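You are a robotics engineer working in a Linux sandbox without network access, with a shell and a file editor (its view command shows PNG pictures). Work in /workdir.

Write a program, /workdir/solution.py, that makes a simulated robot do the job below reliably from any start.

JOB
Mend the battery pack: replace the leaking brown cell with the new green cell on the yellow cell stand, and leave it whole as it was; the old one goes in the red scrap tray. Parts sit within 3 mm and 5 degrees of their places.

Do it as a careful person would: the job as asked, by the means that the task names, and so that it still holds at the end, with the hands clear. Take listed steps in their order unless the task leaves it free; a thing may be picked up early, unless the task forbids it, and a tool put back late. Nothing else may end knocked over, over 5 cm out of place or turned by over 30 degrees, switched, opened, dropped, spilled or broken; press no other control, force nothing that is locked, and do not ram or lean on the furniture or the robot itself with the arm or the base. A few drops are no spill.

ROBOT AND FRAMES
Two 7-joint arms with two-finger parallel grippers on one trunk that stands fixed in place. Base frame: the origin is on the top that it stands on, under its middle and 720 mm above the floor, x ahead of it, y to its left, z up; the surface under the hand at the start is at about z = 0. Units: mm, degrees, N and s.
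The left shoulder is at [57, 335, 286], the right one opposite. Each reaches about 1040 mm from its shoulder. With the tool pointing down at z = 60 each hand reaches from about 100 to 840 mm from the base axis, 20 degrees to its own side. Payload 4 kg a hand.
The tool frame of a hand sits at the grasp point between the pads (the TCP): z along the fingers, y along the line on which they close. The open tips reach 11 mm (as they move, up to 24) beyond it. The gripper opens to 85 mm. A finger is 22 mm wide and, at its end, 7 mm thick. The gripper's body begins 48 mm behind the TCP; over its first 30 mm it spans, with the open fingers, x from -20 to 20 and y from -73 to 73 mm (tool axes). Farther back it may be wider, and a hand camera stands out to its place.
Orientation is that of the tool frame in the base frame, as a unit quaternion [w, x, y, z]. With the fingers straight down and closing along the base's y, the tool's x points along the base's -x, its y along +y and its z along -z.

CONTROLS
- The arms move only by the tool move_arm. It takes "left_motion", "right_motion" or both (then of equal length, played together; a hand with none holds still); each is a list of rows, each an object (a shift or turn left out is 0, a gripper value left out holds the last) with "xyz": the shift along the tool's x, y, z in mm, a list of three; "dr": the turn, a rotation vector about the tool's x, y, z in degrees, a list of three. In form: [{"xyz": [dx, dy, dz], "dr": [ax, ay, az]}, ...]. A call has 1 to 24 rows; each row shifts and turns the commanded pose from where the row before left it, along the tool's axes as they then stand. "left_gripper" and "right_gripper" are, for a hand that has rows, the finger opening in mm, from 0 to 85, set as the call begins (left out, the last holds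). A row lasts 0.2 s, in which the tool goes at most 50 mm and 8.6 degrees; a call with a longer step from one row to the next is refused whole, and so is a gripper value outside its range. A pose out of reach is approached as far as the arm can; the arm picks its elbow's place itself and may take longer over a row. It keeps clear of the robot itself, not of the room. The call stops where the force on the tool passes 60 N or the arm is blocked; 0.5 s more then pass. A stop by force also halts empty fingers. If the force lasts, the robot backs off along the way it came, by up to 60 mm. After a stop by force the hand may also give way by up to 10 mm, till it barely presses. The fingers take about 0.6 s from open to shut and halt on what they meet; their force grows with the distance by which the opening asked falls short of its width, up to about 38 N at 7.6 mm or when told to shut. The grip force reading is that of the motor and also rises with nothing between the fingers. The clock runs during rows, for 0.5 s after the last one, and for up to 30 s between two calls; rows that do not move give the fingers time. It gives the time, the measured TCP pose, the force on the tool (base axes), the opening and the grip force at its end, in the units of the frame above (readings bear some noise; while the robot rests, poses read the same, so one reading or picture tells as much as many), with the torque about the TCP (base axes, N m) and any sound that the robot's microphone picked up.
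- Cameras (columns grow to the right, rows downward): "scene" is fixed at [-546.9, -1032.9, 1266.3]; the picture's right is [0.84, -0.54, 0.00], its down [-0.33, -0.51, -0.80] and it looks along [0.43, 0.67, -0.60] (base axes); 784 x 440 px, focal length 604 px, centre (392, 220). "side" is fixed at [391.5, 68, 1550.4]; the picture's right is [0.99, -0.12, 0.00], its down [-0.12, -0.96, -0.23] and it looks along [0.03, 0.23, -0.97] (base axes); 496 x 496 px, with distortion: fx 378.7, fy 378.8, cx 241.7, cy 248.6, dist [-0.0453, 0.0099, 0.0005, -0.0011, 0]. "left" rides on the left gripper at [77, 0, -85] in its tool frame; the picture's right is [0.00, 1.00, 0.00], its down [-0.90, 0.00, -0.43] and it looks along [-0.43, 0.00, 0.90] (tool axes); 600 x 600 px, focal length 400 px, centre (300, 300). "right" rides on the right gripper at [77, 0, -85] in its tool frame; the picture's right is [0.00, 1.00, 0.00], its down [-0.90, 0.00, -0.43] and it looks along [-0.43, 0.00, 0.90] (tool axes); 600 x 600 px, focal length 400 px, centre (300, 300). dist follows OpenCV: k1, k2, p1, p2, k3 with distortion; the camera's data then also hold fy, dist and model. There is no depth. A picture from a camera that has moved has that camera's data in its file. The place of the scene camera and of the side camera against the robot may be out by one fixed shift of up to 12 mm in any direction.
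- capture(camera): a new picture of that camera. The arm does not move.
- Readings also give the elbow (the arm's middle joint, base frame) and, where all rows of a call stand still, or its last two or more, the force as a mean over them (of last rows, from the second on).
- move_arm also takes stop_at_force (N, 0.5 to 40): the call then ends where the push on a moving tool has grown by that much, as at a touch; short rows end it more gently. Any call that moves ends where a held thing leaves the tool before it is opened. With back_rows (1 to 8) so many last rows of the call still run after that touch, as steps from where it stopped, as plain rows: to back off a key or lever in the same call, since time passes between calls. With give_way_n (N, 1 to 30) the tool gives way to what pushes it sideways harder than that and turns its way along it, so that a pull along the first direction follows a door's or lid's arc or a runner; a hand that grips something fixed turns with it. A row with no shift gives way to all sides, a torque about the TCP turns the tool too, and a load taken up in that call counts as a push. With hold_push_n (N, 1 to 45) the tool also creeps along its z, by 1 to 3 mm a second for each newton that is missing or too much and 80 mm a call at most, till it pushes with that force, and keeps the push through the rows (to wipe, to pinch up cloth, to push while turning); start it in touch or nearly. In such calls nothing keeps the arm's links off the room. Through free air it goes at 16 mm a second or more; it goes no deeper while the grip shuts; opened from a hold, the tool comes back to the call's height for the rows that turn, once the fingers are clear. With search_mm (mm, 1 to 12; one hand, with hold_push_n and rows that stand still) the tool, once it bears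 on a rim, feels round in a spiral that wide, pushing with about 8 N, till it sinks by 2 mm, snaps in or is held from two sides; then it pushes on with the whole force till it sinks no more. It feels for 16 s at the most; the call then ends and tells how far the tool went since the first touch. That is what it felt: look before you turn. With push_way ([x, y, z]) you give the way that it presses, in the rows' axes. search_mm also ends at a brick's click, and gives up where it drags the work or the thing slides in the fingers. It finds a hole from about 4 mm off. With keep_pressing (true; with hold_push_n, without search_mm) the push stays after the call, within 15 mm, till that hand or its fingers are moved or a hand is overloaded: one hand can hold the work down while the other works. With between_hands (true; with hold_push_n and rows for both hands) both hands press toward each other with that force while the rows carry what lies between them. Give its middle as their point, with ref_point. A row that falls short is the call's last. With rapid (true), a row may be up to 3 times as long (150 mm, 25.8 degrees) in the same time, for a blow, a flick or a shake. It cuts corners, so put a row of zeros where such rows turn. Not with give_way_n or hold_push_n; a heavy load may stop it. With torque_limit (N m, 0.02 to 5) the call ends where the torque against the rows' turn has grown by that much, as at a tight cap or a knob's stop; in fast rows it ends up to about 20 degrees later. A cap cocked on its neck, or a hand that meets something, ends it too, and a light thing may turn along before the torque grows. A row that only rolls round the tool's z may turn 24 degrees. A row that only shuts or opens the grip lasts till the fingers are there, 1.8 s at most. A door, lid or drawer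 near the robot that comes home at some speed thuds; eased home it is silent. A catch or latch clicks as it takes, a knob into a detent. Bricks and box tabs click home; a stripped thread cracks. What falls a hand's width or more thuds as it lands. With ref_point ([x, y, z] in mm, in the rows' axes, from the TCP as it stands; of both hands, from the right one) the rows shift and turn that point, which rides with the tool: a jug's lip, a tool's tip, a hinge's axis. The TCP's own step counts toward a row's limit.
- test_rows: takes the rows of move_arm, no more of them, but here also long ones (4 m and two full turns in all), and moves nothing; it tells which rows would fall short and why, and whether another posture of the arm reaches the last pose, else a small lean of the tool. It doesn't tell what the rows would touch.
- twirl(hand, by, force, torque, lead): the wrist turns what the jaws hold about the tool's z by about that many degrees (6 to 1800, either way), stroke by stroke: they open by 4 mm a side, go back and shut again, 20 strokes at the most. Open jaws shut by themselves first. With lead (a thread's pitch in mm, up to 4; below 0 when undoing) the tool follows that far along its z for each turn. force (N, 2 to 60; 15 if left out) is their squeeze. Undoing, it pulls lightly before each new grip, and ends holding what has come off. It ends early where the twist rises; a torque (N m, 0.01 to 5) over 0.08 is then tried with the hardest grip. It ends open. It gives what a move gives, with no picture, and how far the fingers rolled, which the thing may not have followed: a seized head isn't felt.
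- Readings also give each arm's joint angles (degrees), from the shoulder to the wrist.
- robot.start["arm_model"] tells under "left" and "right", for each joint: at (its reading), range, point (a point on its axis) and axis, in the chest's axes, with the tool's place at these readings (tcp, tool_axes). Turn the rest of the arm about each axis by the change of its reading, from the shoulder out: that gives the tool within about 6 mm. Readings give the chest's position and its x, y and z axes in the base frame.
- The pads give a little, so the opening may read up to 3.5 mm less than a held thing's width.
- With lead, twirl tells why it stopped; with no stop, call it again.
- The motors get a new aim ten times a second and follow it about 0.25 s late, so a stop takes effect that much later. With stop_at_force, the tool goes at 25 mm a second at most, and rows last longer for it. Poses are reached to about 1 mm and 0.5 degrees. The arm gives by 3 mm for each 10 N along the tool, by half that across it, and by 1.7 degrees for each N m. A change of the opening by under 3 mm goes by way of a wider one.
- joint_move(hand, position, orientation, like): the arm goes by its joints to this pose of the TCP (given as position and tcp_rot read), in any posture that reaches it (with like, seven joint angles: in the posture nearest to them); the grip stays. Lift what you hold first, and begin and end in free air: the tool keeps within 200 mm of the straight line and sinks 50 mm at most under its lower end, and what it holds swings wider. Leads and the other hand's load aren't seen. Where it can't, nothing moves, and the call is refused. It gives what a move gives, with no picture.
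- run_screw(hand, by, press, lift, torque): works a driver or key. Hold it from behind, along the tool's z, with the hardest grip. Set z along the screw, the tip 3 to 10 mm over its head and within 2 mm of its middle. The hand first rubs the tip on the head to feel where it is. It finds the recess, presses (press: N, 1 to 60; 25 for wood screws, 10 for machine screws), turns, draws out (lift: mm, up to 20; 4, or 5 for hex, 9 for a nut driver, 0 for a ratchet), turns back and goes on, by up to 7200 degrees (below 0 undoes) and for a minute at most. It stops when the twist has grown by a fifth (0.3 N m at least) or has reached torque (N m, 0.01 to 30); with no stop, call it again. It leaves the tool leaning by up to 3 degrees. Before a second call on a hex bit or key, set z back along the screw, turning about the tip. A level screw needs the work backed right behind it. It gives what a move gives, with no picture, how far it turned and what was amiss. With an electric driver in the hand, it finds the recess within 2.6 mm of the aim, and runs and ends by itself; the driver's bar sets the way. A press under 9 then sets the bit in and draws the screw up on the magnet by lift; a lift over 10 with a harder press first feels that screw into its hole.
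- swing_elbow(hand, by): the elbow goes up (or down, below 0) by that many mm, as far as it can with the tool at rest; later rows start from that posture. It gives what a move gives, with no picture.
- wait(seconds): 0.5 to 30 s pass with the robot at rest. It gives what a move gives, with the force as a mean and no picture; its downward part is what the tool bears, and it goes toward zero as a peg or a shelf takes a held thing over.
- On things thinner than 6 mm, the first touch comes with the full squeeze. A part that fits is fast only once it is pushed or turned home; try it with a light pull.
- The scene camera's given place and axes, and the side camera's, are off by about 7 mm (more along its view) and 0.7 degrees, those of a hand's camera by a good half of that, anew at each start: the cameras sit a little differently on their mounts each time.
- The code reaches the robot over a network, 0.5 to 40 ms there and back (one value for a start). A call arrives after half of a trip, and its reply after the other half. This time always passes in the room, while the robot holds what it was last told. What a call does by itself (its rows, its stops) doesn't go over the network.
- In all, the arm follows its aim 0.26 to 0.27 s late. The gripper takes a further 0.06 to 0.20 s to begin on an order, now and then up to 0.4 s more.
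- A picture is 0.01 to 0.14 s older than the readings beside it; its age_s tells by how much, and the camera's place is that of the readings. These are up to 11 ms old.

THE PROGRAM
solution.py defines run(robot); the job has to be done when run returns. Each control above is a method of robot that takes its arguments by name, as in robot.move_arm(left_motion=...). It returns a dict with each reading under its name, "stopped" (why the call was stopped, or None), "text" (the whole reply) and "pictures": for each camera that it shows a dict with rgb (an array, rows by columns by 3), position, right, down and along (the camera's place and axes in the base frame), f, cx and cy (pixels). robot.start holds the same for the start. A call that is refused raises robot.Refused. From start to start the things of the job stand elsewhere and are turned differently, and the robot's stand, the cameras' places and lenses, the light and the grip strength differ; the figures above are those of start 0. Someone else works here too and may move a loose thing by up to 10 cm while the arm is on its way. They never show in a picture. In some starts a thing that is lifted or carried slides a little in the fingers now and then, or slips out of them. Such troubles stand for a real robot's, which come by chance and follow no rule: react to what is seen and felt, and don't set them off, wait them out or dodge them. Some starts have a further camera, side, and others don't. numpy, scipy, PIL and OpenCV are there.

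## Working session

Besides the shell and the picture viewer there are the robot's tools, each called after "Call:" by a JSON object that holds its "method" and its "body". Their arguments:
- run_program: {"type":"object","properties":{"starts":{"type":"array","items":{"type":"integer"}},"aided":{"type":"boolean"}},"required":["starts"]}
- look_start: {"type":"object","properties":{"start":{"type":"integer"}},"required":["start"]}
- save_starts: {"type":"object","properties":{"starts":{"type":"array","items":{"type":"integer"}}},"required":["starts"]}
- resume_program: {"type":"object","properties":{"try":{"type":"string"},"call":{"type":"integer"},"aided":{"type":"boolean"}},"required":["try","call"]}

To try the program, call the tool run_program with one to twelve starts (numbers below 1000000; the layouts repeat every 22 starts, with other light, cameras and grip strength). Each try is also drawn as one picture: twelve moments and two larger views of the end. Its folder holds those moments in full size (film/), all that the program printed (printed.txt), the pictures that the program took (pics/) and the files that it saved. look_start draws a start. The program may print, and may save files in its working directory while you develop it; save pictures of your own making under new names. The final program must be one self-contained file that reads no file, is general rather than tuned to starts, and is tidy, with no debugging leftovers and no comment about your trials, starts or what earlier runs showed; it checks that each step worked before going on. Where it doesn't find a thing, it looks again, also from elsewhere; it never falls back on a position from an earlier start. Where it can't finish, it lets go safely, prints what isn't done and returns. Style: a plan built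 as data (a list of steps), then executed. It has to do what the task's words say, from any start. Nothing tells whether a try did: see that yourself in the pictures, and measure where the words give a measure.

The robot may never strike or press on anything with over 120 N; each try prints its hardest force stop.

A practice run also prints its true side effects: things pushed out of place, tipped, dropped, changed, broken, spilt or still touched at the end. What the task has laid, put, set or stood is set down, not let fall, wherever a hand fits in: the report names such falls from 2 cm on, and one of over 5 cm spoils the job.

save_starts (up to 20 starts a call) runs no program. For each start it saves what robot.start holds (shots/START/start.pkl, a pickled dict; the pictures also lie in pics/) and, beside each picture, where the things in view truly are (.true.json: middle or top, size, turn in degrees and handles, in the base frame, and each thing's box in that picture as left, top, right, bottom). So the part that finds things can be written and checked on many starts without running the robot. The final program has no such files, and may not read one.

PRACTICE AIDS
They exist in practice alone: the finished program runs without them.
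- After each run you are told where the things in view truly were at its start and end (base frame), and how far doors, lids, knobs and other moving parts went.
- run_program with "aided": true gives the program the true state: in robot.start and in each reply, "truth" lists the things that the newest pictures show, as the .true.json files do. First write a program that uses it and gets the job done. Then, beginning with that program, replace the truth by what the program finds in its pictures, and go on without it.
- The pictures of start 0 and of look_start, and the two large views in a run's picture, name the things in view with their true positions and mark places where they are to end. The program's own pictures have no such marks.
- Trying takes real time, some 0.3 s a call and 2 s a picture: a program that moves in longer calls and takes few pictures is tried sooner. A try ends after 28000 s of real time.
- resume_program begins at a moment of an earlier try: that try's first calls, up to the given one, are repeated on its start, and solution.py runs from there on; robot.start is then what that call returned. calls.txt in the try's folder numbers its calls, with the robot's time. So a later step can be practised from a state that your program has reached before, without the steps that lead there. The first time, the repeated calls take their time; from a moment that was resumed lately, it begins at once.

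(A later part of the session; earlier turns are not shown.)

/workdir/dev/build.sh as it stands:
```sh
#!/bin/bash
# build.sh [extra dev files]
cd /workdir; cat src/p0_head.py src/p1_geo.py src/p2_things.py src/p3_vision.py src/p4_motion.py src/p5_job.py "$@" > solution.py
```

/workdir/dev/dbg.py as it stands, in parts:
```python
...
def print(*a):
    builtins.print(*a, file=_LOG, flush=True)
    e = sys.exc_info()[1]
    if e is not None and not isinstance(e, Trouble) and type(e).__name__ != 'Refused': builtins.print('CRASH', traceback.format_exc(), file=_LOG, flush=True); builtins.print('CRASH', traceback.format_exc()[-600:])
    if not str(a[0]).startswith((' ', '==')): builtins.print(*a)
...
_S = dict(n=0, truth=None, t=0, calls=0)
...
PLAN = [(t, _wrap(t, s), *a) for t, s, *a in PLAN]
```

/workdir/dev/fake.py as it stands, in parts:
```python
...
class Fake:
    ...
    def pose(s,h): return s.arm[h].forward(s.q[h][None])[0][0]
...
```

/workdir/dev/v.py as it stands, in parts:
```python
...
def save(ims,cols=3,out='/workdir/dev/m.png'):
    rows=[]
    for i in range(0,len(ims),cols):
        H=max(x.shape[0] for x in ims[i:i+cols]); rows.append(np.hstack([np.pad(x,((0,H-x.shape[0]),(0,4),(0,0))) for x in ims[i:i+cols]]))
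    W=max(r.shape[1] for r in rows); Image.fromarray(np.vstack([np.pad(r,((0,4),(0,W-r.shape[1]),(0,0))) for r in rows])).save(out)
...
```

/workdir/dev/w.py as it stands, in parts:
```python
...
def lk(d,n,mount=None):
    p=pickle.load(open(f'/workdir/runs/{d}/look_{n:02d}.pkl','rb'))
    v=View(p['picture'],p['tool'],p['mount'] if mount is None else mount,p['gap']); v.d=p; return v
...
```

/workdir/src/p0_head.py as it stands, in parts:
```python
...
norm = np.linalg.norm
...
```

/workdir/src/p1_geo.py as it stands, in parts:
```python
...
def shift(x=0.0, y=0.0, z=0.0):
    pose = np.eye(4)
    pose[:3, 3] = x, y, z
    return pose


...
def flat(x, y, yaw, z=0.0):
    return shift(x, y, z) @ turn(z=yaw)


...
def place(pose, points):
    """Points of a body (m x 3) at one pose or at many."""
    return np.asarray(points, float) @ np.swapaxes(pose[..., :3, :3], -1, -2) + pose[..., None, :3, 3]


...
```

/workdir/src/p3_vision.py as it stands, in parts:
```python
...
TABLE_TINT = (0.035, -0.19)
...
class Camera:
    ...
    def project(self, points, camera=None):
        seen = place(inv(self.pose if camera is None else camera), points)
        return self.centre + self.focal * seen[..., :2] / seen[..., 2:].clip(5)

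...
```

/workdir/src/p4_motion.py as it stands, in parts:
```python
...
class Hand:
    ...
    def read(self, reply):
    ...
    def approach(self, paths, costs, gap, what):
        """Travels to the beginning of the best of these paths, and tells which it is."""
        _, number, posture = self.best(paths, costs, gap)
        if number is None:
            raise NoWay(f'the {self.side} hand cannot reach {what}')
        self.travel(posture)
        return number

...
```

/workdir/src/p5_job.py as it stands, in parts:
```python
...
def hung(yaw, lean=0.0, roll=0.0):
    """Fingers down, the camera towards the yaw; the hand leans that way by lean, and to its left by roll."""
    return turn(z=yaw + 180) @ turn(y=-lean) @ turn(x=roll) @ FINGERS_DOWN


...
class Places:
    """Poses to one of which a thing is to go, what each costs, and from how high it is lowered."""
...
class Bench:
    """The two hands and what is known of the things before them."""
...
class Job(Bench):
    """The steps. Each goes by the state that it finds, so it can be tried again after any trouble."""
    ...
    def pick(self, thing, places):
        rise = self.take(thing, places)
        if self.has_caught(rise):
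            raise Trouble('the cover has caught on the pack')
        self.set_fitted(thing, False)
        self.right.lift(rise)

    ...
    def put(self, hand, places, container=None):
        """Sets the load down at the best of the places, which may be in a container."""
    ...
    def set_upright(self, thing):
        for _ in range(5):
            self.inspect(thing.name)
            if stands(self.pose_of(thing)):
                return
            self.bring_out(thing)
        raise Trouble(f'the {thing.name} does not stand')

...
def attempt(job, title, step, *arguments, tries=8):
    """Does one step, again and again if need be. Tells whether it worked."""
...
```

```bash
cd /workdir && awk '/== AFRESH/{p=1} p' runs/055_start2315/log.txt | grep -E "new cell|stand|==" | cut -c1-150 | head -40; grep -h "stand" runs/055_start2311/log.txt | cut -c1-140; cat > dev/instand.py <<'E'

# puts the new cell into the stand first, then starts afresh
_run = run
def _into(job):
    cell, stand = job.things['new cell'], job.things['stand']
    t = [t for t in _S['truth'] + job.right.robot.start['truth'] if t['name'] == 'yellow cell stand']
    at = t[0]['centre'][:2] if t else (180, -125)
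    places = Places(np.array([flat(*at, yaw, 4) for yaw in range(0, 360, 45)]))
    if not job.right.load:
        job.set_upright(cell)
        job.pick(cell, places)
    job.put(job.right, places)
def run(robot):
    job = Job(robot)
    for step in PLAN[:4]: attempt(job, *step)
    if not attempt(job, 'RIG', _into, tries=4): return
    print('   placed', job.right.pose[:3, 3])
    for hand, at in ((job.right, (450, -90, 330)), (job.left, (410, 200, 350))):
        poses = np.array([shift(*at) @ hung(180)]); hand.approach(poses[:, None], 0, hand.gap, 'start')
    reply = job.left.reply
    old = Bench.__init__
    def again(self, robot):
        old(self, robot)
        for hand in (self.left, self.right): hand.read(reply); hand.aim = hand.pose
    Bench.__init__ = again
    print('== AFRESH')
    _run(robot)
E
dev/build.sh dev/dbg.py dev/instand.py
```

```text
== AFRESH
== raise the hands t89 c51 mem289
== find the things on the bench t93 c55 mem289
  #14 stand 0.86 n51 [ 181.7 -128.8   10. ] err [ 1.7 -3.8 -0. ] yaw 89.7/-90.0 tilt 0.0/0
  #14 new cell 0.56 n20 [ 185.6 -133.9   32.5] err [ 5.6 -8.9 -4.5] yaw 3.5/-71.0 tilt 0.0/0
== calibrate the hand camera t104 c62 mem290
  #20 stand 0.86 n51 [ 179.9 -125.1   10. ] err [-0.1 -0.1 -0. ] yaw 89.4/-90.0 tilt 0.0/0
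  #20 new cell 0.56 n20 [ 184.1 -130.6   32.5] err [ 4.1 -5.6 -4.5] yaw 9.3/-71.0 tilt 0.0/0
== look at the new cell t125 c74 mem386
  #21 new cell 0.69 n59 [ 179.9 -124.3   35.5] err [-0.1  0.7 -1.5] yaw 9.0/-71.0 tilt 0.2/0
== take the cover off t130 c77 mem386
== take the contact board off t205 c114 mem445
== find the leaking cell t236 c131 mem445
== put the leaking cell in the scrap tray t238 c133 mem445
== fit the new cell t278 c155 mem445
  #34 new cell 0.63 n65 [ 180.9 -125.1   35.5] err [ 0.9 -0.1 -1.5] yaw 12.3/-71.0 tilt 0.2/0
  #35 new cell 0.65 n78 [ 180.3 -125.4   35.5] err [ 0.3 -0.4 -1.5] yaw 11.7/-71.0 tilt 0.2/0
   grasp right new cell gap 17.9 tcp [ 178.5 -123.1   63.7] lean 25 F[0.  0.2 0. ]
  #36 held new cell 0.83 n91 d [ 0.  0. -0.  0.  0. -0.] [ 179.3 -125.7   80.8] err [ 0.3 -0.7 -1.2] yaw -67.9/-71.0 tilt 0.5/0
  #37 held new cell 0.81 n90 d [ 0.  0. -0.  0.  0. -0.] [168.7 100.9 133.9] err [-0.3 -0.1 -1.1] yaw -88.3/-91.0 tilt 0.1/0
  #38 new cell 1.00 n29 [120.7  38.1  37. ] err [-0.3  0.1 -0. ] yaw -88.4/-91.0 tilt 0.0/0
== see that the pack holds five green cells t320 c177 mem445
== fit the contact board t322 c179 mem445
== fit the cover t347 c198 mem445
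== press the cover home and try it t397 c225 mem445
== take the hands away t417 c237 mem445
  #1 stand 1.00 n60 [ 184.1 -119.3   10. ] err [4.1 5.7 0. ] yaw -0.2/-90.0 tilt 0.0/0
  #7 stand 1.00 n59 [ 179.8 -127.1   10. ] err [-0.2 -2.1  0. ] yaw 0.2/-90.0 tilt 0.0/0
  #10 stand 0.97 n145 [ 179.7 -125.3   10. ] err [-0.3 -0.3  0. ] yaw -0.0/-90.0 tilt 0.0/0
```

Call:
{"method": "run_program", "body": {"starts": [2310,2311,2313,2317,2319,2320], "aided": true}}

```text
start 2310: the program ran to its end; ended at 454 s after 245 calls; force stops 0; side effects: none; picture: runs/056_start2310/film.png
truly, at the start (base frame, mm): battery pack case middle [150.0, 48.0, 39.0], turned -106.0 degrees; green cell middle [248.0, 41.0, 33.0], turned -26.0 degrees; pack cover middle [155.0, 65.0, 61.0], turned -106.0 degrees; red scrap tray top [60.0, -170.0, 3.0], turned -90.0 degrees; leaflet middle [393.0, 160.0, 133.0], turned -93.0 degrees; yellow cell stand middle [180.0, -125.0, 10.0], turned -90.0 degrees
truly, at the end (base frame, mm): battery pack case middle [149.0, 48.0, 39.0], turned -105.0 degrees; green cell middle [147.0, 42.0, 37.0], turned -75.0 degrees; pack cover middle [153.0, 64.0, 61.0], turned -106.0 degrees; leaking brown cell middle [56.0, -189.0, 12.0], turned 140.0 degrees; red scrap tray top [60.0, -170.0, 3.0], turned -90.0 degrees; alcohol bottle cap middle [280.0, -660.0, 117.0], turned 90.0 degrees; parts washing cup middle [320.0, -560.0, 25.0], turned 90.0 degrees; cleaning alcohol bottle middle [280.0, -660.0, 58.0], turned 90.0 degrees; dusting brush middle [148.0, -515.0, 4.0], turned 10.0 degrees; blackened fuse middle [150.0, -400.0, 3.0], turned 100.0 degrees
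truly, parts that move: spares drawer slides from 0 (shut) to 280 (open) mm: 0 at the start, 0 to 0 on the way, 0 at the end; tool drawer slides from 0 (shut) to 280 (open) mm: 0 at the start, 0 to 0 on the way, 0 at the end
take the contact board off: the right arm has lost the board
The pack is mended.

start 2311: the program ran to its end; ended at 477 s after 257 calls; force stops 0; side effects: none; picture: runs/056_start2311/film.png
truly, at the start (base frame, mm): battery pack case middle [126.0, 15.0, 39.0], turned -111.0 degrees; green cell middle [242.0, -5.0, 33.0], turned 158.0 degrees; pack cover middle [132.0, 31.0, 61.0], turned -111.0 degrees; red scrap tray top [60.0, -170.0, 3.0], turned -90.0 degrees; leaflet middle [396.0, 69.0, 133.0], turned -88.0 degrees
truly, at the end (base frame, mm): battery pack case middle [126.0, 14.0, 39.0], turned -111.0 degrees; green cell middle [123.0, 9.0, 37.0], turned 8.0 degrees; pack cover middle [132.0, 30.0, 61.0], turned -111.0 degrees; leaking brown cell middle [51.0, -182.0, 12.0], turned 141.0 degrees; red scrap tray top [60.0, -170.0, 3.0], turned -90.0 degrees; alcohol bottle cap middle [280.0, -660.0, 117.0], turned 90.0 degrees; parts washing cup middle [320.0, -560.0, 25.0], turned 90.0 degrees; cleaning alcohol bottle middle [280.0, -660.0, 58.0], turned 90.0 degrees; dusting brush middle [148.0, -515.0, 4.0], turned 10.0 degrees; blackened fuse middle [150.0, -400.0, 3.0], turned 100.0 degrees
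truly, parts that move: spares drawer slides from 0 (shut) to 280 (open) mm: 0 at the start, 0 to 0 on the way, 0 at the end; tool drawer slides from 0 (shut) to 280 (open) mm: 0 at the start, 0 to 0 on the way, 0 at the end
RIG: the new cell touched something too early
RIG: the new cell touched something too early
RIG: the new cell touched something too early
The pack is mended.

start 2313: the program ran to its end; ended at 456 s after 244 calls; force stops 0; side effects: none; picture: runs/056_start2313/film.png
truly, at the start (base frame, mm): battery pack case middle [175.0, 170.0, 39.0], turned -88.0 degrees; green cell middle [209.0, -7.0, 33.0], turned -6.0 degrees; pack cover middle [174.0, 187.0, 61.0], turned -88.0 degrees; red scrap tray top [60.0, -170.0, 3.0], turned -90.0 degrees; leaflet middle [400.0, 99.0, 133.0], turned -90.0 degrees; yellow cell stand middle [180.0, -125.0, 10.0], turned -90.0 degrees; soldering station switch middle [764.0, 669.0, 47.0], slid to 0.0 (shut 0.0, open 8.0)
truly, at the end (base frame, mm): battery pack case middle [173.0, 169.0, 39.0], turned -88.0 degrees; green cell middle [173.0, 163.0, 37.0], turned 163.0 degrees; pack cover middle [172.0, 186.0, 61.0], turned -88.0 degrees; leaking brown cell middle [56.0, -192.0, 12.0], turned -40.0 degrees; red scrap tray top [60.0, -170.0, 3.0], turned -90.0 degrees; alcohol bottle cap middle [280.0, -660.0, 117.0], turned 90.0 degrees; parts washing cup middle [320.0, -560.0, 25.0], turned 90.0 degrees; cleaning alcohol bottle middle [280.0, -660.0, 58.0], turned 90.0 degrees; dusting brush middle [148.0, -515.0, 4.0], turned 10.0 degrees; blackened fuse middle [150.0, -400.0, 3.0], turned 100.0 degrees
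truly, parts that move: soldering station switch slides from 0 (shut) to 8 (open) mm: 0 at the start, 0 to 0 on the way, 0 at the end; spares drawer slides from 0 (shut) to 280 (open) mm: 0 at the start, 0 to 0 on the way, 0 at the end; tool drawer slides from 0 (shut) to 280 (open) mm: 0 at the start, 0 to 0 on the way, 0 at the end
The pack is mended.

start 2317: the program ran to its end; ended at 114 s after 61 calls; force stops 0; side effects: bp cell3 is still touched; picture: runs/056_start2317/film.png
truly, at the start (base frame, mm): battery pack case middle [188.0, 126.0, 39.0], turned -97.0 degrees; green cell middle [202.0, -196.0, 33.0], turned -131.0 degrees; pack cover middle [190.0, 143.0, 61.0], turned -97.0 degrees; red scrap tray top [60.0, -170.0, 3.0], turned -90.0 degrees; leaflet middle [363.0, 210.0, 133.0], turned -86.0 degrees; yellow cell stand middle [180.0, -125.0, 10.0], turned -90.0 degrees; soldering station plug middle [774.0, 500.0, 20.0], turned 90.0 degrees; red scrap tray middle [60.0, -170.0, 12.0], turned -90.0 degrees; soldering station cord middle [818.0, 515.0, 38.0]
truly, at the end (base frame, mm): battery pack case middle [188.0, 126.0, 39.0], turned -97.0 degrees; green cell middle [176.0, -124.0, 52.0], turned 180.0 degrees; pack cover middle [190.0, 143.0, 61.0], turned -97.0 degrees; red scrap tray top [60.0, -170.0, 3.0], turned -90.0 degrees; yellow cell stand middle [180.0, -125.0, 10.0], turned -90.0 degrees; red scrap tray middle [60.0, -170.0, 12.0], turned -90.0 degrees; spares drawer middle [56.0, 120.0, -164.0], slid to 0.0 (shut 0.0, open 280.0); leaflet middle [363.0, 210.0, 133.0], turned -86.0 degrees; dusting brush middle [148.0, -515.0, 4.0], turned 10.0 degrees; tool drawer middle [56.0, -440.0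, -164.0], slid to 0.0 (shut 0.0, open 280.0)
truly, parts that move: spares drawer slides from 0 (shut) to 280 (open) mm: 0 at the start, 0 to 0 on the way, 0 at the end; tool drawer slides from 0 (shut) to 280 (open) mm: 0 at the start, 0 to 0 on the way, 0 at the end
RIG: the new cell touched something too early
RIG: the new cell touched something too early
RIG: the new cell touched something too early
RIG: the new cell touched something too early

start 2319: the program ran to its end; ended at 471 s after 250 calls; force stops 0; side effects: none; picture: runs/056_start2319/film.png
truly, at the start (base frame, mm): battery pack case middle [166.0, 158.0, 39.0], turned -40.0 degrees; green cell middle [217.0, -28.0, 33.0], turned -65.0 degrees; pack cover middle [152.0, 170.0, 61.0], turned -40.0 degrees; red scrap tray top [60.0, -170.0, 3.0], turned -90.0 degrees; leaflet middle [383.0, 78.0, 133.0], turned -87.0 degrees; yellow cell stand middle [180.0, -125.0, 10.0], turned -90.0 degrees; soldering station switch middle [764.0, 669.0, 47.0], slid to 0.0 (shut 0.0, open 8.0); soldering station plug middle [774.0, 500.0, 20.0], turned 90.0 degrees; soldering heat dial middle [808.0, 667.0, 48.0], turned to 0.0 degrees (shut 0.0, open 120.0); soldering station middle [788.0, 635.0, 12.0], turned -180.0 degrees; red scrap tray middle [60.0, -170.0, 12.0], turned -90.0 degrees
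truly, at the end (base frame, mm): battery pack case middle [167.0, 159.0, 39.0], turned -40.0 degrees; green cell middle [118.0, 199.0, 37.0], turned -39.0 degrees; green cell middle [136.0, 185.0, 37.0], turned -40.0 degrees; green cell middle [153.0, 170.0, 37.0], turned -40.0 degrees; green cell middle [171.0, 156.0, 37.0], turned 136.0 degrees; green cell middle [189.0, 141.0, 37.0], turned -40.0 degrees; blue contact board middle [154.0, 170.0, 76.0], turned -39.0 degrees; pack cover middle [153.0, 170.0, 61.0], turned -40.0 degrees; leaking brown cell middle [51.0, -183.0, 12.0], turned -38.0 degrees; red scrap tray top [60.0, -170.0, 3.0], turned -90.0 degrees; alcohol bottle cap middle [280.0, -660.0, 117.0], turned 90.0 degrees; parts washing cup middle [320.0, -560.0, 25.0], turned 90.0 degrees; cleaning alcohol bottle middle [280.0, -660.0, 58.0], turned 90.0 degrees; dusting brush middle [148.0, -515.0, 4.0], turned 10.0 degrees
truly, parts that move: soldering station switch slides from 0 (shut) to 8 (open) mm: 0 at the start, 0 to 0 on the way, 0 at the end; soldering heat dial turns from 0 (shut) to 120 (open) degrees: 0 at the start, 0 to 0 on the way, 0 at the end; spares drawer slides from 0 (shut) to 280 (open) mm: 0 at the start, 0 to 0 on the way, 0 at the end; tool drawer slides from 0 (shut) to 280 (open) mm: 0 at the start, 0 to 0 on the way, 0 at the end
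RIG: the new cell touched something too early
RIG: the new cell touched something too early
RIG: the new cell touched something too early
The pack is mended.

start 2320: the program ran to its end; ended at 111 s after 58 calls; force stops 0; side effects: bp cell3 is still touched; picture: runs/056_start2320/film.png
truly, at the start (base frame, mm): battery pack case middle [115.0, 178.0, 39.0], turned -128.0 degrees; green cell middle [193.0, 14.0, 33.0], turned 151.0 degrees; pack cover middle [126.0, 192.0, 61.0], turned -128.0 degrees; red scrap tray top [60.0, -170.0, 3.0], turned -90.0 degrees; leaflet middle [359.0, 84.0, 133.0], turned -94.0 degrees; yellow cell stand middle [180.0, -125.0, 10.0], turned -90.0 degrees
truly, at the end (base frame, mm): battery pack case middle [115.0, 178.0, 39.0], turned -128.0 degrees; green cell middle [176.0, -125.0, 52.0], turned -49.0 degrees; pack cover middle [126.0, 192.0, 61.0], turned -128.0 degrees; red scrap tray top [60.0, -170.0, 3.0], turned -90.0 degrees; yellow cell stand middle [180.0, -125.0, 10.0], turned -90.0 degrees; red scrap tray middle [60.0, -170.0, 12.0], turned -90.0 degrees; leaflet middle [359.0, 84.0, 133.0], turned -94.0 degrees; spares drawer middle [56.0, 120.0, -164.0], slid to 0.0 (shut 0.0, open 280.0); dusting brush middle [148.0, -515.0, 4.0], turned 10.0 degrees
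truly, parts that move: spares drawer slides from 0 (shut) to 280 (open) mm: 0 at the start, 0 to 0 on the way, 0 at the end
RIG: the new cell touched something too early
RIG: the new cell touched something too early
RIG: the new cell touched something too early
RIG: the new cell touched something too early
```

```bash
cd /workdir && tail -22 runs/056_start2320/log.txt | cut -c1-170; for s in 2310 2311 2313 2319; do echo -- $s; awk '/== AFRESH/{p=1} p' runs/056_start$s/log.txt | grep -E "[0-9] new cell|grasp right new|held new" | cut -c1-130; done
```

```text
  #7 tray 1.00 n127 [  60.9 -171.6    3. ] err [ 0.9 -1.6  0. ] yaw 90.1/-90.0 tilt 0.0/None
  #7 stand 0.98 n58 [ 180.9 -126.6   10. ] err [ 0.9 -1.6  0. ] yaw 0.2/-90.0 tilt 0.0/0
  #7 new cell 0.80 n24 [192.4  13.   32.5] err [-0.6 -1.  -0.5] yaw 17.6/151.0 tilt 0.0/0
  mount right [-4.88, 0.98, 1.44, 0.17, -0.09, -0.06] [114.8 177.6  39. ] err [-0.2 -0.4 -0. ] yaw -127.6/-128.0 tilt 0.0/0
== look at the new cell t34 c22 mem287
  #8 new cell 1.00 n40 [192.7  13.5  32.5] err [-0.3 -0.5 -0.5] yaw 14.8/151.0 tilt 0.0/0
  #9 new cell 1.00 n40 [192.6  13.5  32.5] err [-0.4 -0.5 -0.5] yaw 14.2/151.0 tilt 0.0/0
  #10 new cell 0.93 n67 [192.9  13.3  32.5] err [-0.1 -0.7 -0.5] yaw 12.8/151.0 tilt 0.0/0
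   grasp right new cell gap 18.1 tcp [192.   14.3  62.9] lean 13 F[ 0.2 -0.1  0.4]
  #11 held new cell 1.00 n77 d [ 0.  0.  0. -0. -0.  0.] [192.8  13.5  77.6] err [-0.2  0.5 -0.4] yaw -165.4/151.0 tilt 0.0/1
  #12 held new cell 0.63 n50 d [-2.3  0.3  2.   0.1 -4.   0. ] [ 176.8 -122.6   79.4] err [-3.2  2.4 -2.6] yaw 135.1/92.0 tilt 4.0/1
   t58 c38 right [ 181.  -123.8   82.5] F[0.4 0.  1.6] gap 18.1 touch
RIG: the new cell touched something too early
  #13 held new cell 0.50 n38 d [ 0. -0.  0.  0. -0.  0.] [ 179.7 -125.1   81.3] err [-0.3  3.9 -2.7] yaw 90.1/46.0 tilt 0.2/4
   t71 c44 right [ 180.3 -126.5   82.4] F[-0.2  0.   1.1] gap 18.1 touch
RIG: the new cell touched something too early
  #14 held new cell 0.71 n55 d [ 0. -0.  0.  0. -0.  0.] [ 179.5 -125.3   81.1] err [-2.5  2.7 -2.9] yaw 134.8/86.0 tilt 0.2/4
   t86 c50 right [ 180.5 -125.7   82.4] F[-1.4  0.2  1.2] gap 18.1 touch
RIG: the new cell touched something too early
  #15 held new cell 0.82 n63 d [ 0. -0.  0.  0. -0.  0.] [ 180.2 -125.1   81.6] err [ 4.2 -0.1 -2.4] yaw 0.2/-48.0 tilt 0.1/4
   t111 c58 right [ 178.  -124.8   82.5] F[ 0.6 -0.3  1.6] gap 18.1 touch
RIG: the new cell touched something too early
-- 2310
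  #13 new cell 0.58 n21 [ 181.9 -133.9   32.5] err [ 0.9 -8.9 -4.5] yaw -4.9/-69.0 tilt 0.0/0
  #19 new cell 0.58 n22 [ 185.9 -131.4   32.5] err [ 4.9 -6.4 -4.5] yaw -1.5/-69.0 tilt 0.0/0
  #20 new cell 0.81 n39 [ 181.1 -125.    32.5] err [ 0.1  0.  -4.5] yaw -46.4/-69.0 tilt 0.0/0
  #36 new cell 0.77 n63 [ 183.  -126.3   36.2] err [ 2.  -1.3 -0.8] yaw -21.4/-69.0 tilt 3.5/0
  #37 new cell 0.79 n82 [ 180.8 -126.3   40.1] err [-0.2 -1.3  3.1] yaw 8.1/-69.0 tilt 6.2/0
   grasp right new cell gap 17.9 tcp [ 182.  -121.5   70.5] lean 19 F[-0.1 -0.1  0.3]
  #38 held new cell 0.78 n88 d [-1.4 -0.1  4.9  0.5  6.2 -0.1] [ 180.2 -125.9   80.4] err [-0.8 -0.9 -0.6] yaw -99.6/-69.0 tilt 0.
  #39 held new cell 0.86 n98 d [ 0.  0.  0. -0.  0. -0.] [107.   87.3 134.4] err [-1.  -0.7 -0.6] yaw -105.4/-75.0 tilt 0.3/0
  #40 new cell 1.00 n35 [147.4  42.3  37.2] err [0.4 0.3 0.2] yaw -105.3/-75.0 tilt 0.0/0
-- 2311
  #16 new cell 0.63 n22 [ 184.3 -120.3   32.5] err [ 5.3  4.7 -4.5] yaw 13.4/-16.0 tilt 0.0/0
  #22 new cell 0.66 n23 [ 181.2 -128.2   32.5] err [ 2.2 -3.2 -4.5] yaw 12.7/-16.0 tilt 0.0/0
  #23 new cell 0.83 n72 [ 176.6 -124.2   41.5] err [-2.4  0.8  4.5] yaw -4.9/-16.0 tilt 11.9/0
  #36 new cell 1.00 n38 [ 179.5 -125.2   32.5] err [ 0.5 -0.2 -4.5] yaw 28.8/-16.0 tilt 0.0/0
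  #37 new cell 0.71 n51 [ 180.1 -123.6   32.5] err [ 1.1  1.4 -4.5] yaw 63.9/-16.0 tilt 0.0/0
   grasp right new cell gap 18.6 tcp [ 181.  -122.6   62. ] lean 13 F[-0.  -0.1  0. ]
  #38 held new cell 0.67 n52 d [-0.4  0.2 -0.8  0.1 -5.6  0. ] [ 182.4 -120.5   79.4] err [ 3.4  4.5 -3.6] yaw 50.2/-16.0 tilt 5.6
  #39 held new cell 0.62 n52 d [-3.7 -0.1  5.9  0.4  7.3  0.1] [ 50.2  69.4 158.1] err [ 1.2  2.4 -9.9] yaw 69.0/3.0 tilt 7.5/6
  #40 new cell 1.00 n29 [123.8   9.7  36.6] err [-0.2 -0.3 -0.4] yaw -110.8/8.0 tilt 0.0/0
-- 2313
  #13 new cell 0.69 n25 [ 179.9 -127.6   32.5] err [-0.1 -3.6 -4.5] yaw 5.8/-54.0 tilt 0.0/0
  #19 new cell 0.67 n24 [ 182.1 -126.7   32.5] err [ 2.1 -2.7 -4.5] yaw 3.6/-54.0 tilt 0.0/0
  #20 new cell 0.77 n72 [ 178.9 -123.6   43.4] err [-1.1  0.4  6.4] yaw 0.6/-54.0 tilt 13.5/0
  #33 new cell 1.00 n37 [ 179.4 -123.9   32.5] err [-0.6  0.1 -4.5] yaw 30.7/-54.0 tilt 0.0/0
  #34 new cell 0.71 n51 [ 180.6 -122.5   32.5] err [ 0.6  1.5 -4.5] yaw 21.2/-54.0 tilt 0.0/0
   grasp right new cell gap 18.1 tcp [ 180.8 -122.7   63. ] lean 13 F[ 0.1  0.1 -0.2]
  #35 held new cell 0.75 n52 d [ 0.5  0.3 -1.4  0.1 -4.5  0. ] [ 182.3 -118.5   78.3] err [ 2.3  3.5 -2.7] yaw 55.6/-54.0 tilt 4.6
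  #36 held new cell 1.00 n69 d [ 2.6  0.1 -2.4  0.   4.4  0. ] [105.5 135.1 137.5] err [0.5 0.1 0.5] yaw -87.9/163.0 tilt 4.4/5
  #37 new cell 1.00 n29 [173.6 161.7  37. ] err [-0.4 -0.3 -0. ] yaw -87.5/163.0 tilt 0.0/0
-- 2319
  #16 new cell 0.78 n28 [ 182.5 -127.5   32.5] err [ 2.5 -2.5 -4.5] yaw -0.8/124.0 tilt 0.0/0
  #22 new cell 0.75 n27 [ 181.2 -126.7   32.5] err [ 1.2 -1.7 -4.5] yaw -2.6/124.0 tilt 0.0/0
  #23 new cell 0.85 n82 [ 179.9 -124.7   42.8] err [-0.1  0.3  5.8] yaw 0.5/124.0 tilt 9.7/0
  #36 new cell 1.00 n38 [ 179.8 -124.4   32.5] err [-0.2  0.6 -4.5] yaw 26.1/124.0 tilt 0.0/0
  #37 new cell 0.91 n62 [ 178.5 -122.3   36.5] err [-1.5  2.7 -0.5] yaw 48.1/124.0 tilt 5.0/0
   grasp right new cell gap 18.0 tcp [ 178.9 -123.7   67.2] lean 8 F[-0.1 -0.2  0.5]
  #38 held new cell 0.57 n47 d [ 0.  0.  0. -0. -0.  0.] [ 179.1 -121.9   81.1] err [-1.9  2.1  0.1] yaw 128.6/124.0 tilt 5.0/1
  #39 held new cell 0.93 n76 d [ 0.1 -0.2 -0.3 -0.4  4.9 -0.1] [103.4 119.1 134.7] err [ 0.4  0.1 -0.3] yaw 140.1/136.0 tilt 5.1/5
  #40 new cell 1.00 n34 [169.5 156.3  36.3] err [-0.5  0.3 -0.7] yaw -39.9/136.0 tilt 0.0/0
```

```bash
cd /workdir && cat dev/w.py dev/looks.py; python3 - <<'E'
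exec(open('dev/w.py').read())
E
```

```text
import os
os.environ['OMP_NUM_THREADS']='1'; os.environ['OPENBLAS_NUM_THREADS']='1'
import pickle,json,glob,sys,time
exec(''.join(open(f'/workdir/src/{f}').read() for f in sorted(os.listdir('/workdir/src')) if f.endswith('.py')))
from PIL import Image
from scipy.optimize import least_squares
np.set_printoptions(precision=1,suppress=True,linewidth=200)
_v=open('/workdir/dev/v.py').read(); exec(_v[_v.index('def overlay'):]); exec(_v[_v.index('NOM='):_v.index('def load')])
def look(run,n,mount=None):
    d=glob.glob(f'/workdir/runs/{run:03d}_*')[0]; p=pickle.load(open(f'{d}/look_{n:02d}.pkl','rb'))
    v=View(p['picture'],p['tool'],p['mount'] if mount is None else mount,p['gap']); v.d=p; return v
def lk(d,n,mount=None):
    p=pickle.load(open(f'/workdir/runs/{d}/look_{n:02d}.pkl','rb'))
    v=View(p['picture'],p['tool'],p['mount'] if mount is None else mount,p['gap']); v.d=p; return v
class NoRobot:
    def __init__(s,i=0): s.start=pickle.load(open(f'/workdir/shots/{i}/start.pkl','rb'))
def state(v):
    j=Job(NoRobot()); d=v.d
    for k,t in list(j.things.items()):
        if k not in d['poses']: del j.things[k]; continue
        t.fitted=d['fitted'][k]; t.pose=d['poses'][k]; t.last_pose=d['last'][k]
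    j.things['old cell'].seat=j.things['new cell'].seat=d['seat']; dress(j.pack,j.things['cover'],j.things['board']); return j
def raw(d,n,gap,mount=None):
    def pic(n):
        f=glob.glob(f'/workdir/runs/{d}/pics/{n:03d}_right.png')[0]; p=json.load(open(f[:-3]+'json')); p['rgb']=np.array(Image.open(f).convert('RGB')); return p
    st=NoRobot(0).start; nominal=Hand(NoRobot(0),'right',None).mount
    p=pic(n); tool=mount_of(p,np.eye(4))@inv(nominal)
    return View(p,tool,nominal if mount is None else nominal@mount,gap)
# looks.py run n...  montage of look_NN.pkl
import sys,pickle,cv2
from PIL import Image
import numpy as np,glob
d=sys.argv[1]; ims=[]
for n in sys.argv[2:]:
    i=(pickle.load(open(f'/workdir/runs/{d}/look_{int(n):02d}.pkl','rb'))['picture']['rgb']*1.3).clip(0,255).astype(np.uint8).copy(); cv2.putText(i,n,(10,40),0,1.2,(255,255,0),2); ims.append(i)
while len(ims)%3: ims.append(ims[0]*0)
im=Image.fromarray(np.vstack([np.hstack(ims[i:i+3]) for i in range(0,len(ims),3)])); im.resize((im.width*5//6,im.height*5//6)).save('/workdir/dev/m.png')
```

```bash
cd /workdir && grep -n "def overlay" -A14 dev/v.py; cat > dev/t.py <<'E'
exec(open('/workdir/dev/w.py').read())
rows=[]
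for d,n in [('056_start2320',12),('056_start2311',23),('056_start2311',38),('056_start2313',20),('056_start2310',37)]:
    v=lk(d,n); t=[t for t in v.d['truth'] if t['name']=='green cell']; t=min(t,key=lambda t:norm(np.array(t['centre'][:2])-(180,-125)))
    c=v.project(np.array([t['centre']]))[0].astype(int); c=c.clip(100,500); sl=np.s_[c[1]-100:c[1]+100,c[0]-100:c[0]+100]
    a=(v.rgb[sl]*1.4).clip(0,255).astype(np.uint8); g=np.dstack([v.maps['yellow'][sl],v.maps['green'][sl],v.maps['white'][sl]*0.5]); 
    rows.append(cv2.resize(np.vstack([a,(g*255).astype(np.uint8)]),None,fx=1.6,fy=1.6,interpolation=cv2.INTER_NEAREST))
Image.fromarray(np.hstack(rows)).save('/workdir/dev/m.png')
E
python3 dev/t.py
```

```text
12:def overlay(v,patches=None,pose=None,sc=2,reach=3,crop=True,gain=1.3):
13-    im=cv2.resize((v.rgb*gain).clip(0,255).astype(np.uint8),None,fx=sc,fy=sc,interpolation=cv2.INTER_CUBIC)
14-    cs=cv2.findContours(cv2.resize(v.free.astype(np.uint8),None,fx=sc,fy=sc),cv2.RETR_LIST,cv2.CHAIN_APPROX_NONE)[0]; cv2.drawContours(im,cs,-1,(0,255,255),1)
15-    if patches is None: return im
16-    E=v.edges(patches,pose,reach); P=v.project(place(pose,E[:,:3]))
17-    for p,e in zip(P,E):
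18-        m=((p-e[5:7])*e[3:5]).sum()
19-        c=(255,0,0) if e[7]==0 else (0,255,0) if abs(m)<1 else (255,255,0)
20-        cv2.circle(im,tuple((((p+.5)*sc-.5)*16).astype(int)),12,c,-1,cv2.LINE_AA,4)
21-    if crop and len(P):
22-        lo=((P.min(0)-15)*sc).clip(0).astype(int);hi=((P.max(0)+15)*sc).astype(int); im=im[lo[1]:hi[1],lo[0]:hi[0]]
23-    return im
24-def save(ims,cols=3,out='/workdir/dev/m.png'):
25-    rows=[]
26-    for i in range(0,len(ims),cols):
```

View /workdir/dev/m.png

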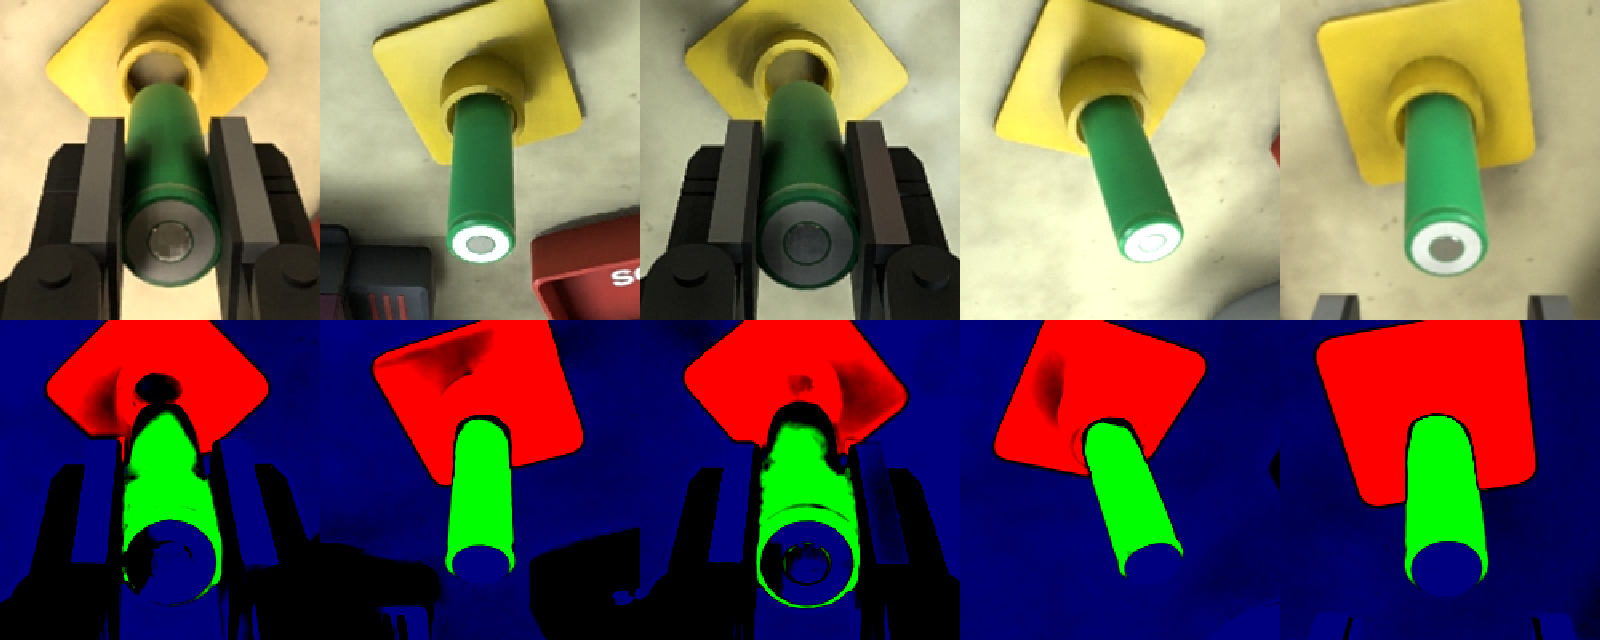

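```bash
cd /workdir && cat > dev/t.py <<'E'
exec(open('/workdir/dev/w.py').read())
def hs(rgb):
    red, green, blue = np.log(cv2.GaussianBlur(rgb, (0, 0), 0.8) + 6).transpose(2, 0, 1)
    warm, cold, light = red - green, blue - (red + green) / 2, (red + green + blue) / 3
    pale = (np.abs(warm) < 0.25) & (cold > -0.6) & (light > np.percentile(light, 50))
    table = pale & (np.abs(cold - np.percentile(cold[pale], 20)) < 0.06)
    warm = warm - np.median(warm[table]) + TABLE_TINT[0]
    cold = cold - np.median(cold[table]) + TABLE_TINT[1]
    return np.degrees(np.arctan2(cold, warm)),np.hypot(warm, cold)
np.set_printoptions(precision=2)
for d,n in [('056_start2320',12),('056_start2311',38),('056_start2313',35),('056_start2319',38)]:
    v=lk(d,n); h,s=hs(v.rgb); T=v.tool@v.d['hold']
    a,b=v.project(place(T,[(0,0,-25),(0,0,40)])); L=np.linspace(a,b,22).astype(int)
    print(d,' '.join(f'{h[y,x]:.0f}/{s[y,x]:.2f}' for x,y in L))
    y=L[11][1]; print('   across',' '.join(f'{h[y,x]:.0f}/{s[y,x]:.2f}' for x in range(L[11][0]-30,L[11][0]+31,3)))
E
python3 dev/t.py; sed -n 1,40p dev/evalcell.py; sed -n 1,30p dev/hold.py
```

```text
056_start2320 -122/0.53 -131/0.58 -137/0.59 -141/0.59 -148/0.60 -154/0.65 -158/0.65 -159/0.68 -161/0.70 -161/0.67 -158/0.66 -159/0.65 -159/0.67 -157/0.66 -159/0.67 -158/0.67 -164/0.69 -166/0.73 -167/0.76 -171/0.83 -172/0.86 -171/0.85
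   across -97/0.05 -78/0.14 -81/0.70 -96/0.44 -148/0.47 -158/0.54 -157/0.56 -155/0.60 -158/0.61 -157/0.64 -159/0.65 -160/0.69 -161/0.73 -163/0.75 -161/0.72 -156/0.64 -152/0.55 -142/0.47 -111/0.46 -83/0.45 -80/0.34
056_start2311 -117/0.53 -121/0.52 -122/0.52 -130/0.51 -134/0.52 -139/0.52 -144/0.52 -146/0.53 -146/0.55 -150/0.57 -151/0.59 -152/0.60 -154/0.59 -155/0.59 -158/0.61 -160/0.66 -159/0.67 -161/0.67 -163/0.71 -164/0.72 -165/0.70 -165/0.73
   across -72/0.15 -75/0.21 -101/0.33 -123/0.35 -139/0.46 -147/0.53 -145/0.54 -149/0.54 -151/0.53 -153/0.57 -152/0.60 -152/0.60 -151/0.60 -150/0.59 -143/0.53 -138/0.47 -130/0.45 -118/0.40 -98/0.48 -81/0.44 -87/0.63
056_start2313 -116/0.58 -119/0.57 -125/0.54 -131/0.54 -136/0.54 -141/0.54 -142/0.55 -148/0.54 -150/0.55 -152/0.55 -153/0.57 -154/0.60 -154/0.62 -156/0.62 -158/0.63 -160/0.67 -161/0.68 -163/0.69 -165/0.71 -163/0.71 -163/0.73 -164/0.72
   across -83/0.18 -86/0.73 -83/0.66 -114/0.53 -143/0.52 -150/0.56 -153/0.59 -153/0.59 -154/0.59 -156/0.60 -154/0.60 -152/0.61 -148/0.58 -143/0.51 -139/0.48 -132/0.46 -125/0.46 -118/0.42 -89/0.43 -82/0.59 -70/0.21
056_start2319 -159/0.71 -163/0.74 -165/0.76 -166/0.79 -167/0.79 -168/0.80 -167/0.80 -167/0.80 -167/0.78 -167/0.80 -167/0.80 -166/0.80 -167/0.80 -168/0.81 -168/0.83 -169/0.84 -170/0.85 -170/0.86 -171/0.85 -172/0.86 -170/0.86 -171/0.89
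   across -82/0.16 -91/0.18 -130/0.19 -156/0.49 -157/0.55 -158/0.57 -158/0.62 -162/0.66 -163/0.71 -165/0.77 -166/0.80 -167/0.82 -166/0.81 -164/0.77 -162/0.72 -155/0.63 -151/0.58 -145/0.49 -134/0.38 -114/0.17 -106/0.17
exec(open('/workdir/dev/w.py').read())
import collections
res=collections.Counter(); bad=[]
for d in sorted(glob.glob('/workdir/runs/0[34]*')):
    d=os.path.basename(d); j=None; true=None
    for n in (1,2,3):
        try: v=lk(d,n)
        except Exception: break
        if v.d.get('calibrated',True) or not v.d['truth']: break
        v.calibrated=False
        if j is None: j=Job(NoRobot())
        for k in ('leaflet','pack'):
            if j.things[k].pose is None: j.sight(j.things[k],v)
        ts=[t for t in v.d['truth'] if t['name']=='green cell' and t['centre'][2]<35]
        t=j.things['new cell']; t.pose=t.last_pose=None
        m=j.search(t,v)
        if not ts:
            if m: res['false']+=1; bad.append((d,n,'false',m.pose[:3,3],m.share,m.count))
            continue
        c=np.array(ts[0]['centre']); px=v.project(c[None])
        if not (v.read(v.free,px[None])>0.9).all(): continue
        if not m: res['miss']+=1; bad.append((d,n,'miss',c,px[0]))
        elif norm(t.middle(m.pose)-c)>18 or (abs(m.pose[2,2])>0.5)!=(ts[0]['tilt']<45) or m.pose[2,2]<-0.5: res['wrong']+=1; bad.append((d,n,'wrong',c,t.middle(m.pose),m.pose[2,2],round(m.share,2),m.count))
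        else: res['ok']+=1; res['low']+=m.count<20
print(res)
for b in bad: print(*b)
exec(open('/workdir/dev/w.py').read())
I=pickle.load(open('/workdir/dev/idx.pkl','rb'))
_d=open('/workdir/dev/dbg.py').read(); exec(_d[_d.index('_N = '):_d.index('_S = ')])
def truth_of(d,thing,pose):
    c=place(pose,[_C[thing.name]])[0]; ts=[t for t in d['truth'] if _N[thing.name] in t['name'] and 'centre' in t]
    if not ts: return None
    t=min(ts,key=lambda t:norm(np.array(t['centre'])-c)); return t if norm(np.array(t['centre'])-c)<30 else None
def errs(d,thing,pose,t):
    e=place(pose,[_C[thing.name]])[0]-t['centre']; return np.r_[norm(e[:2]),e[2],np.degrees(np.arccos(np.clip(pose[2,2],-1,1)))-t['tilt']]
def cases(name):
    return [(p,d) for p,d in I.items() if d.get('load')==name and d.get('calibrated') and d.get('truth') and 'poses' in d]
def evaluate(name,variants,show=True):
    T=make_things()[name]; R={k:[] for k in variants}; B=[]; names=[]
    for p,d in cases(name):
        v=lk(*p.split('/')[-2:-1],int(p.split('_')[-1][:-4])); t=truth_of(d,T,d['tool']@d['hold'])
        if t is None: continue
        B.append(errs(d,T,d['tool']@d['hold'],t)); names.append(p[14:])
        for k,f in variants.items():
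            h=Hand.__new__(Hand); h.load,h.hold,h.pose,h.width=T,d['hold'],d['tool'],T.width; f(h,v); R[k].append(errs(d,T,h.pose@h.hold,t))
    B=np.array(B); print(name,len(B))
    def bad(E): return (E[:,0]>2)|(abs(E[:,1])>4)|(abs(E[:,2])>3)
    for k,E in [('before',B),*R.items()]:
        E=np.array(E); print(f'{k:8} bad {bad(E).sum()} rms',np.sqrt((E**2).mean(0)).round(2).tolist(),'median',np.median(abs(E),0).round(2).tolist())
    if show:
        for i in np.flatnonzero(bad(B)|np.any([bad(np.array(E)) for E in R.values()],0)): print('  ',names[i],B[i],*[np.array(E)[i] for E in R.values()])
if __name__=='__main__':
    for name in sys.argv[1:]: evaluate(name.replace('_',' '),{'now':Hand.measure_hold})
```

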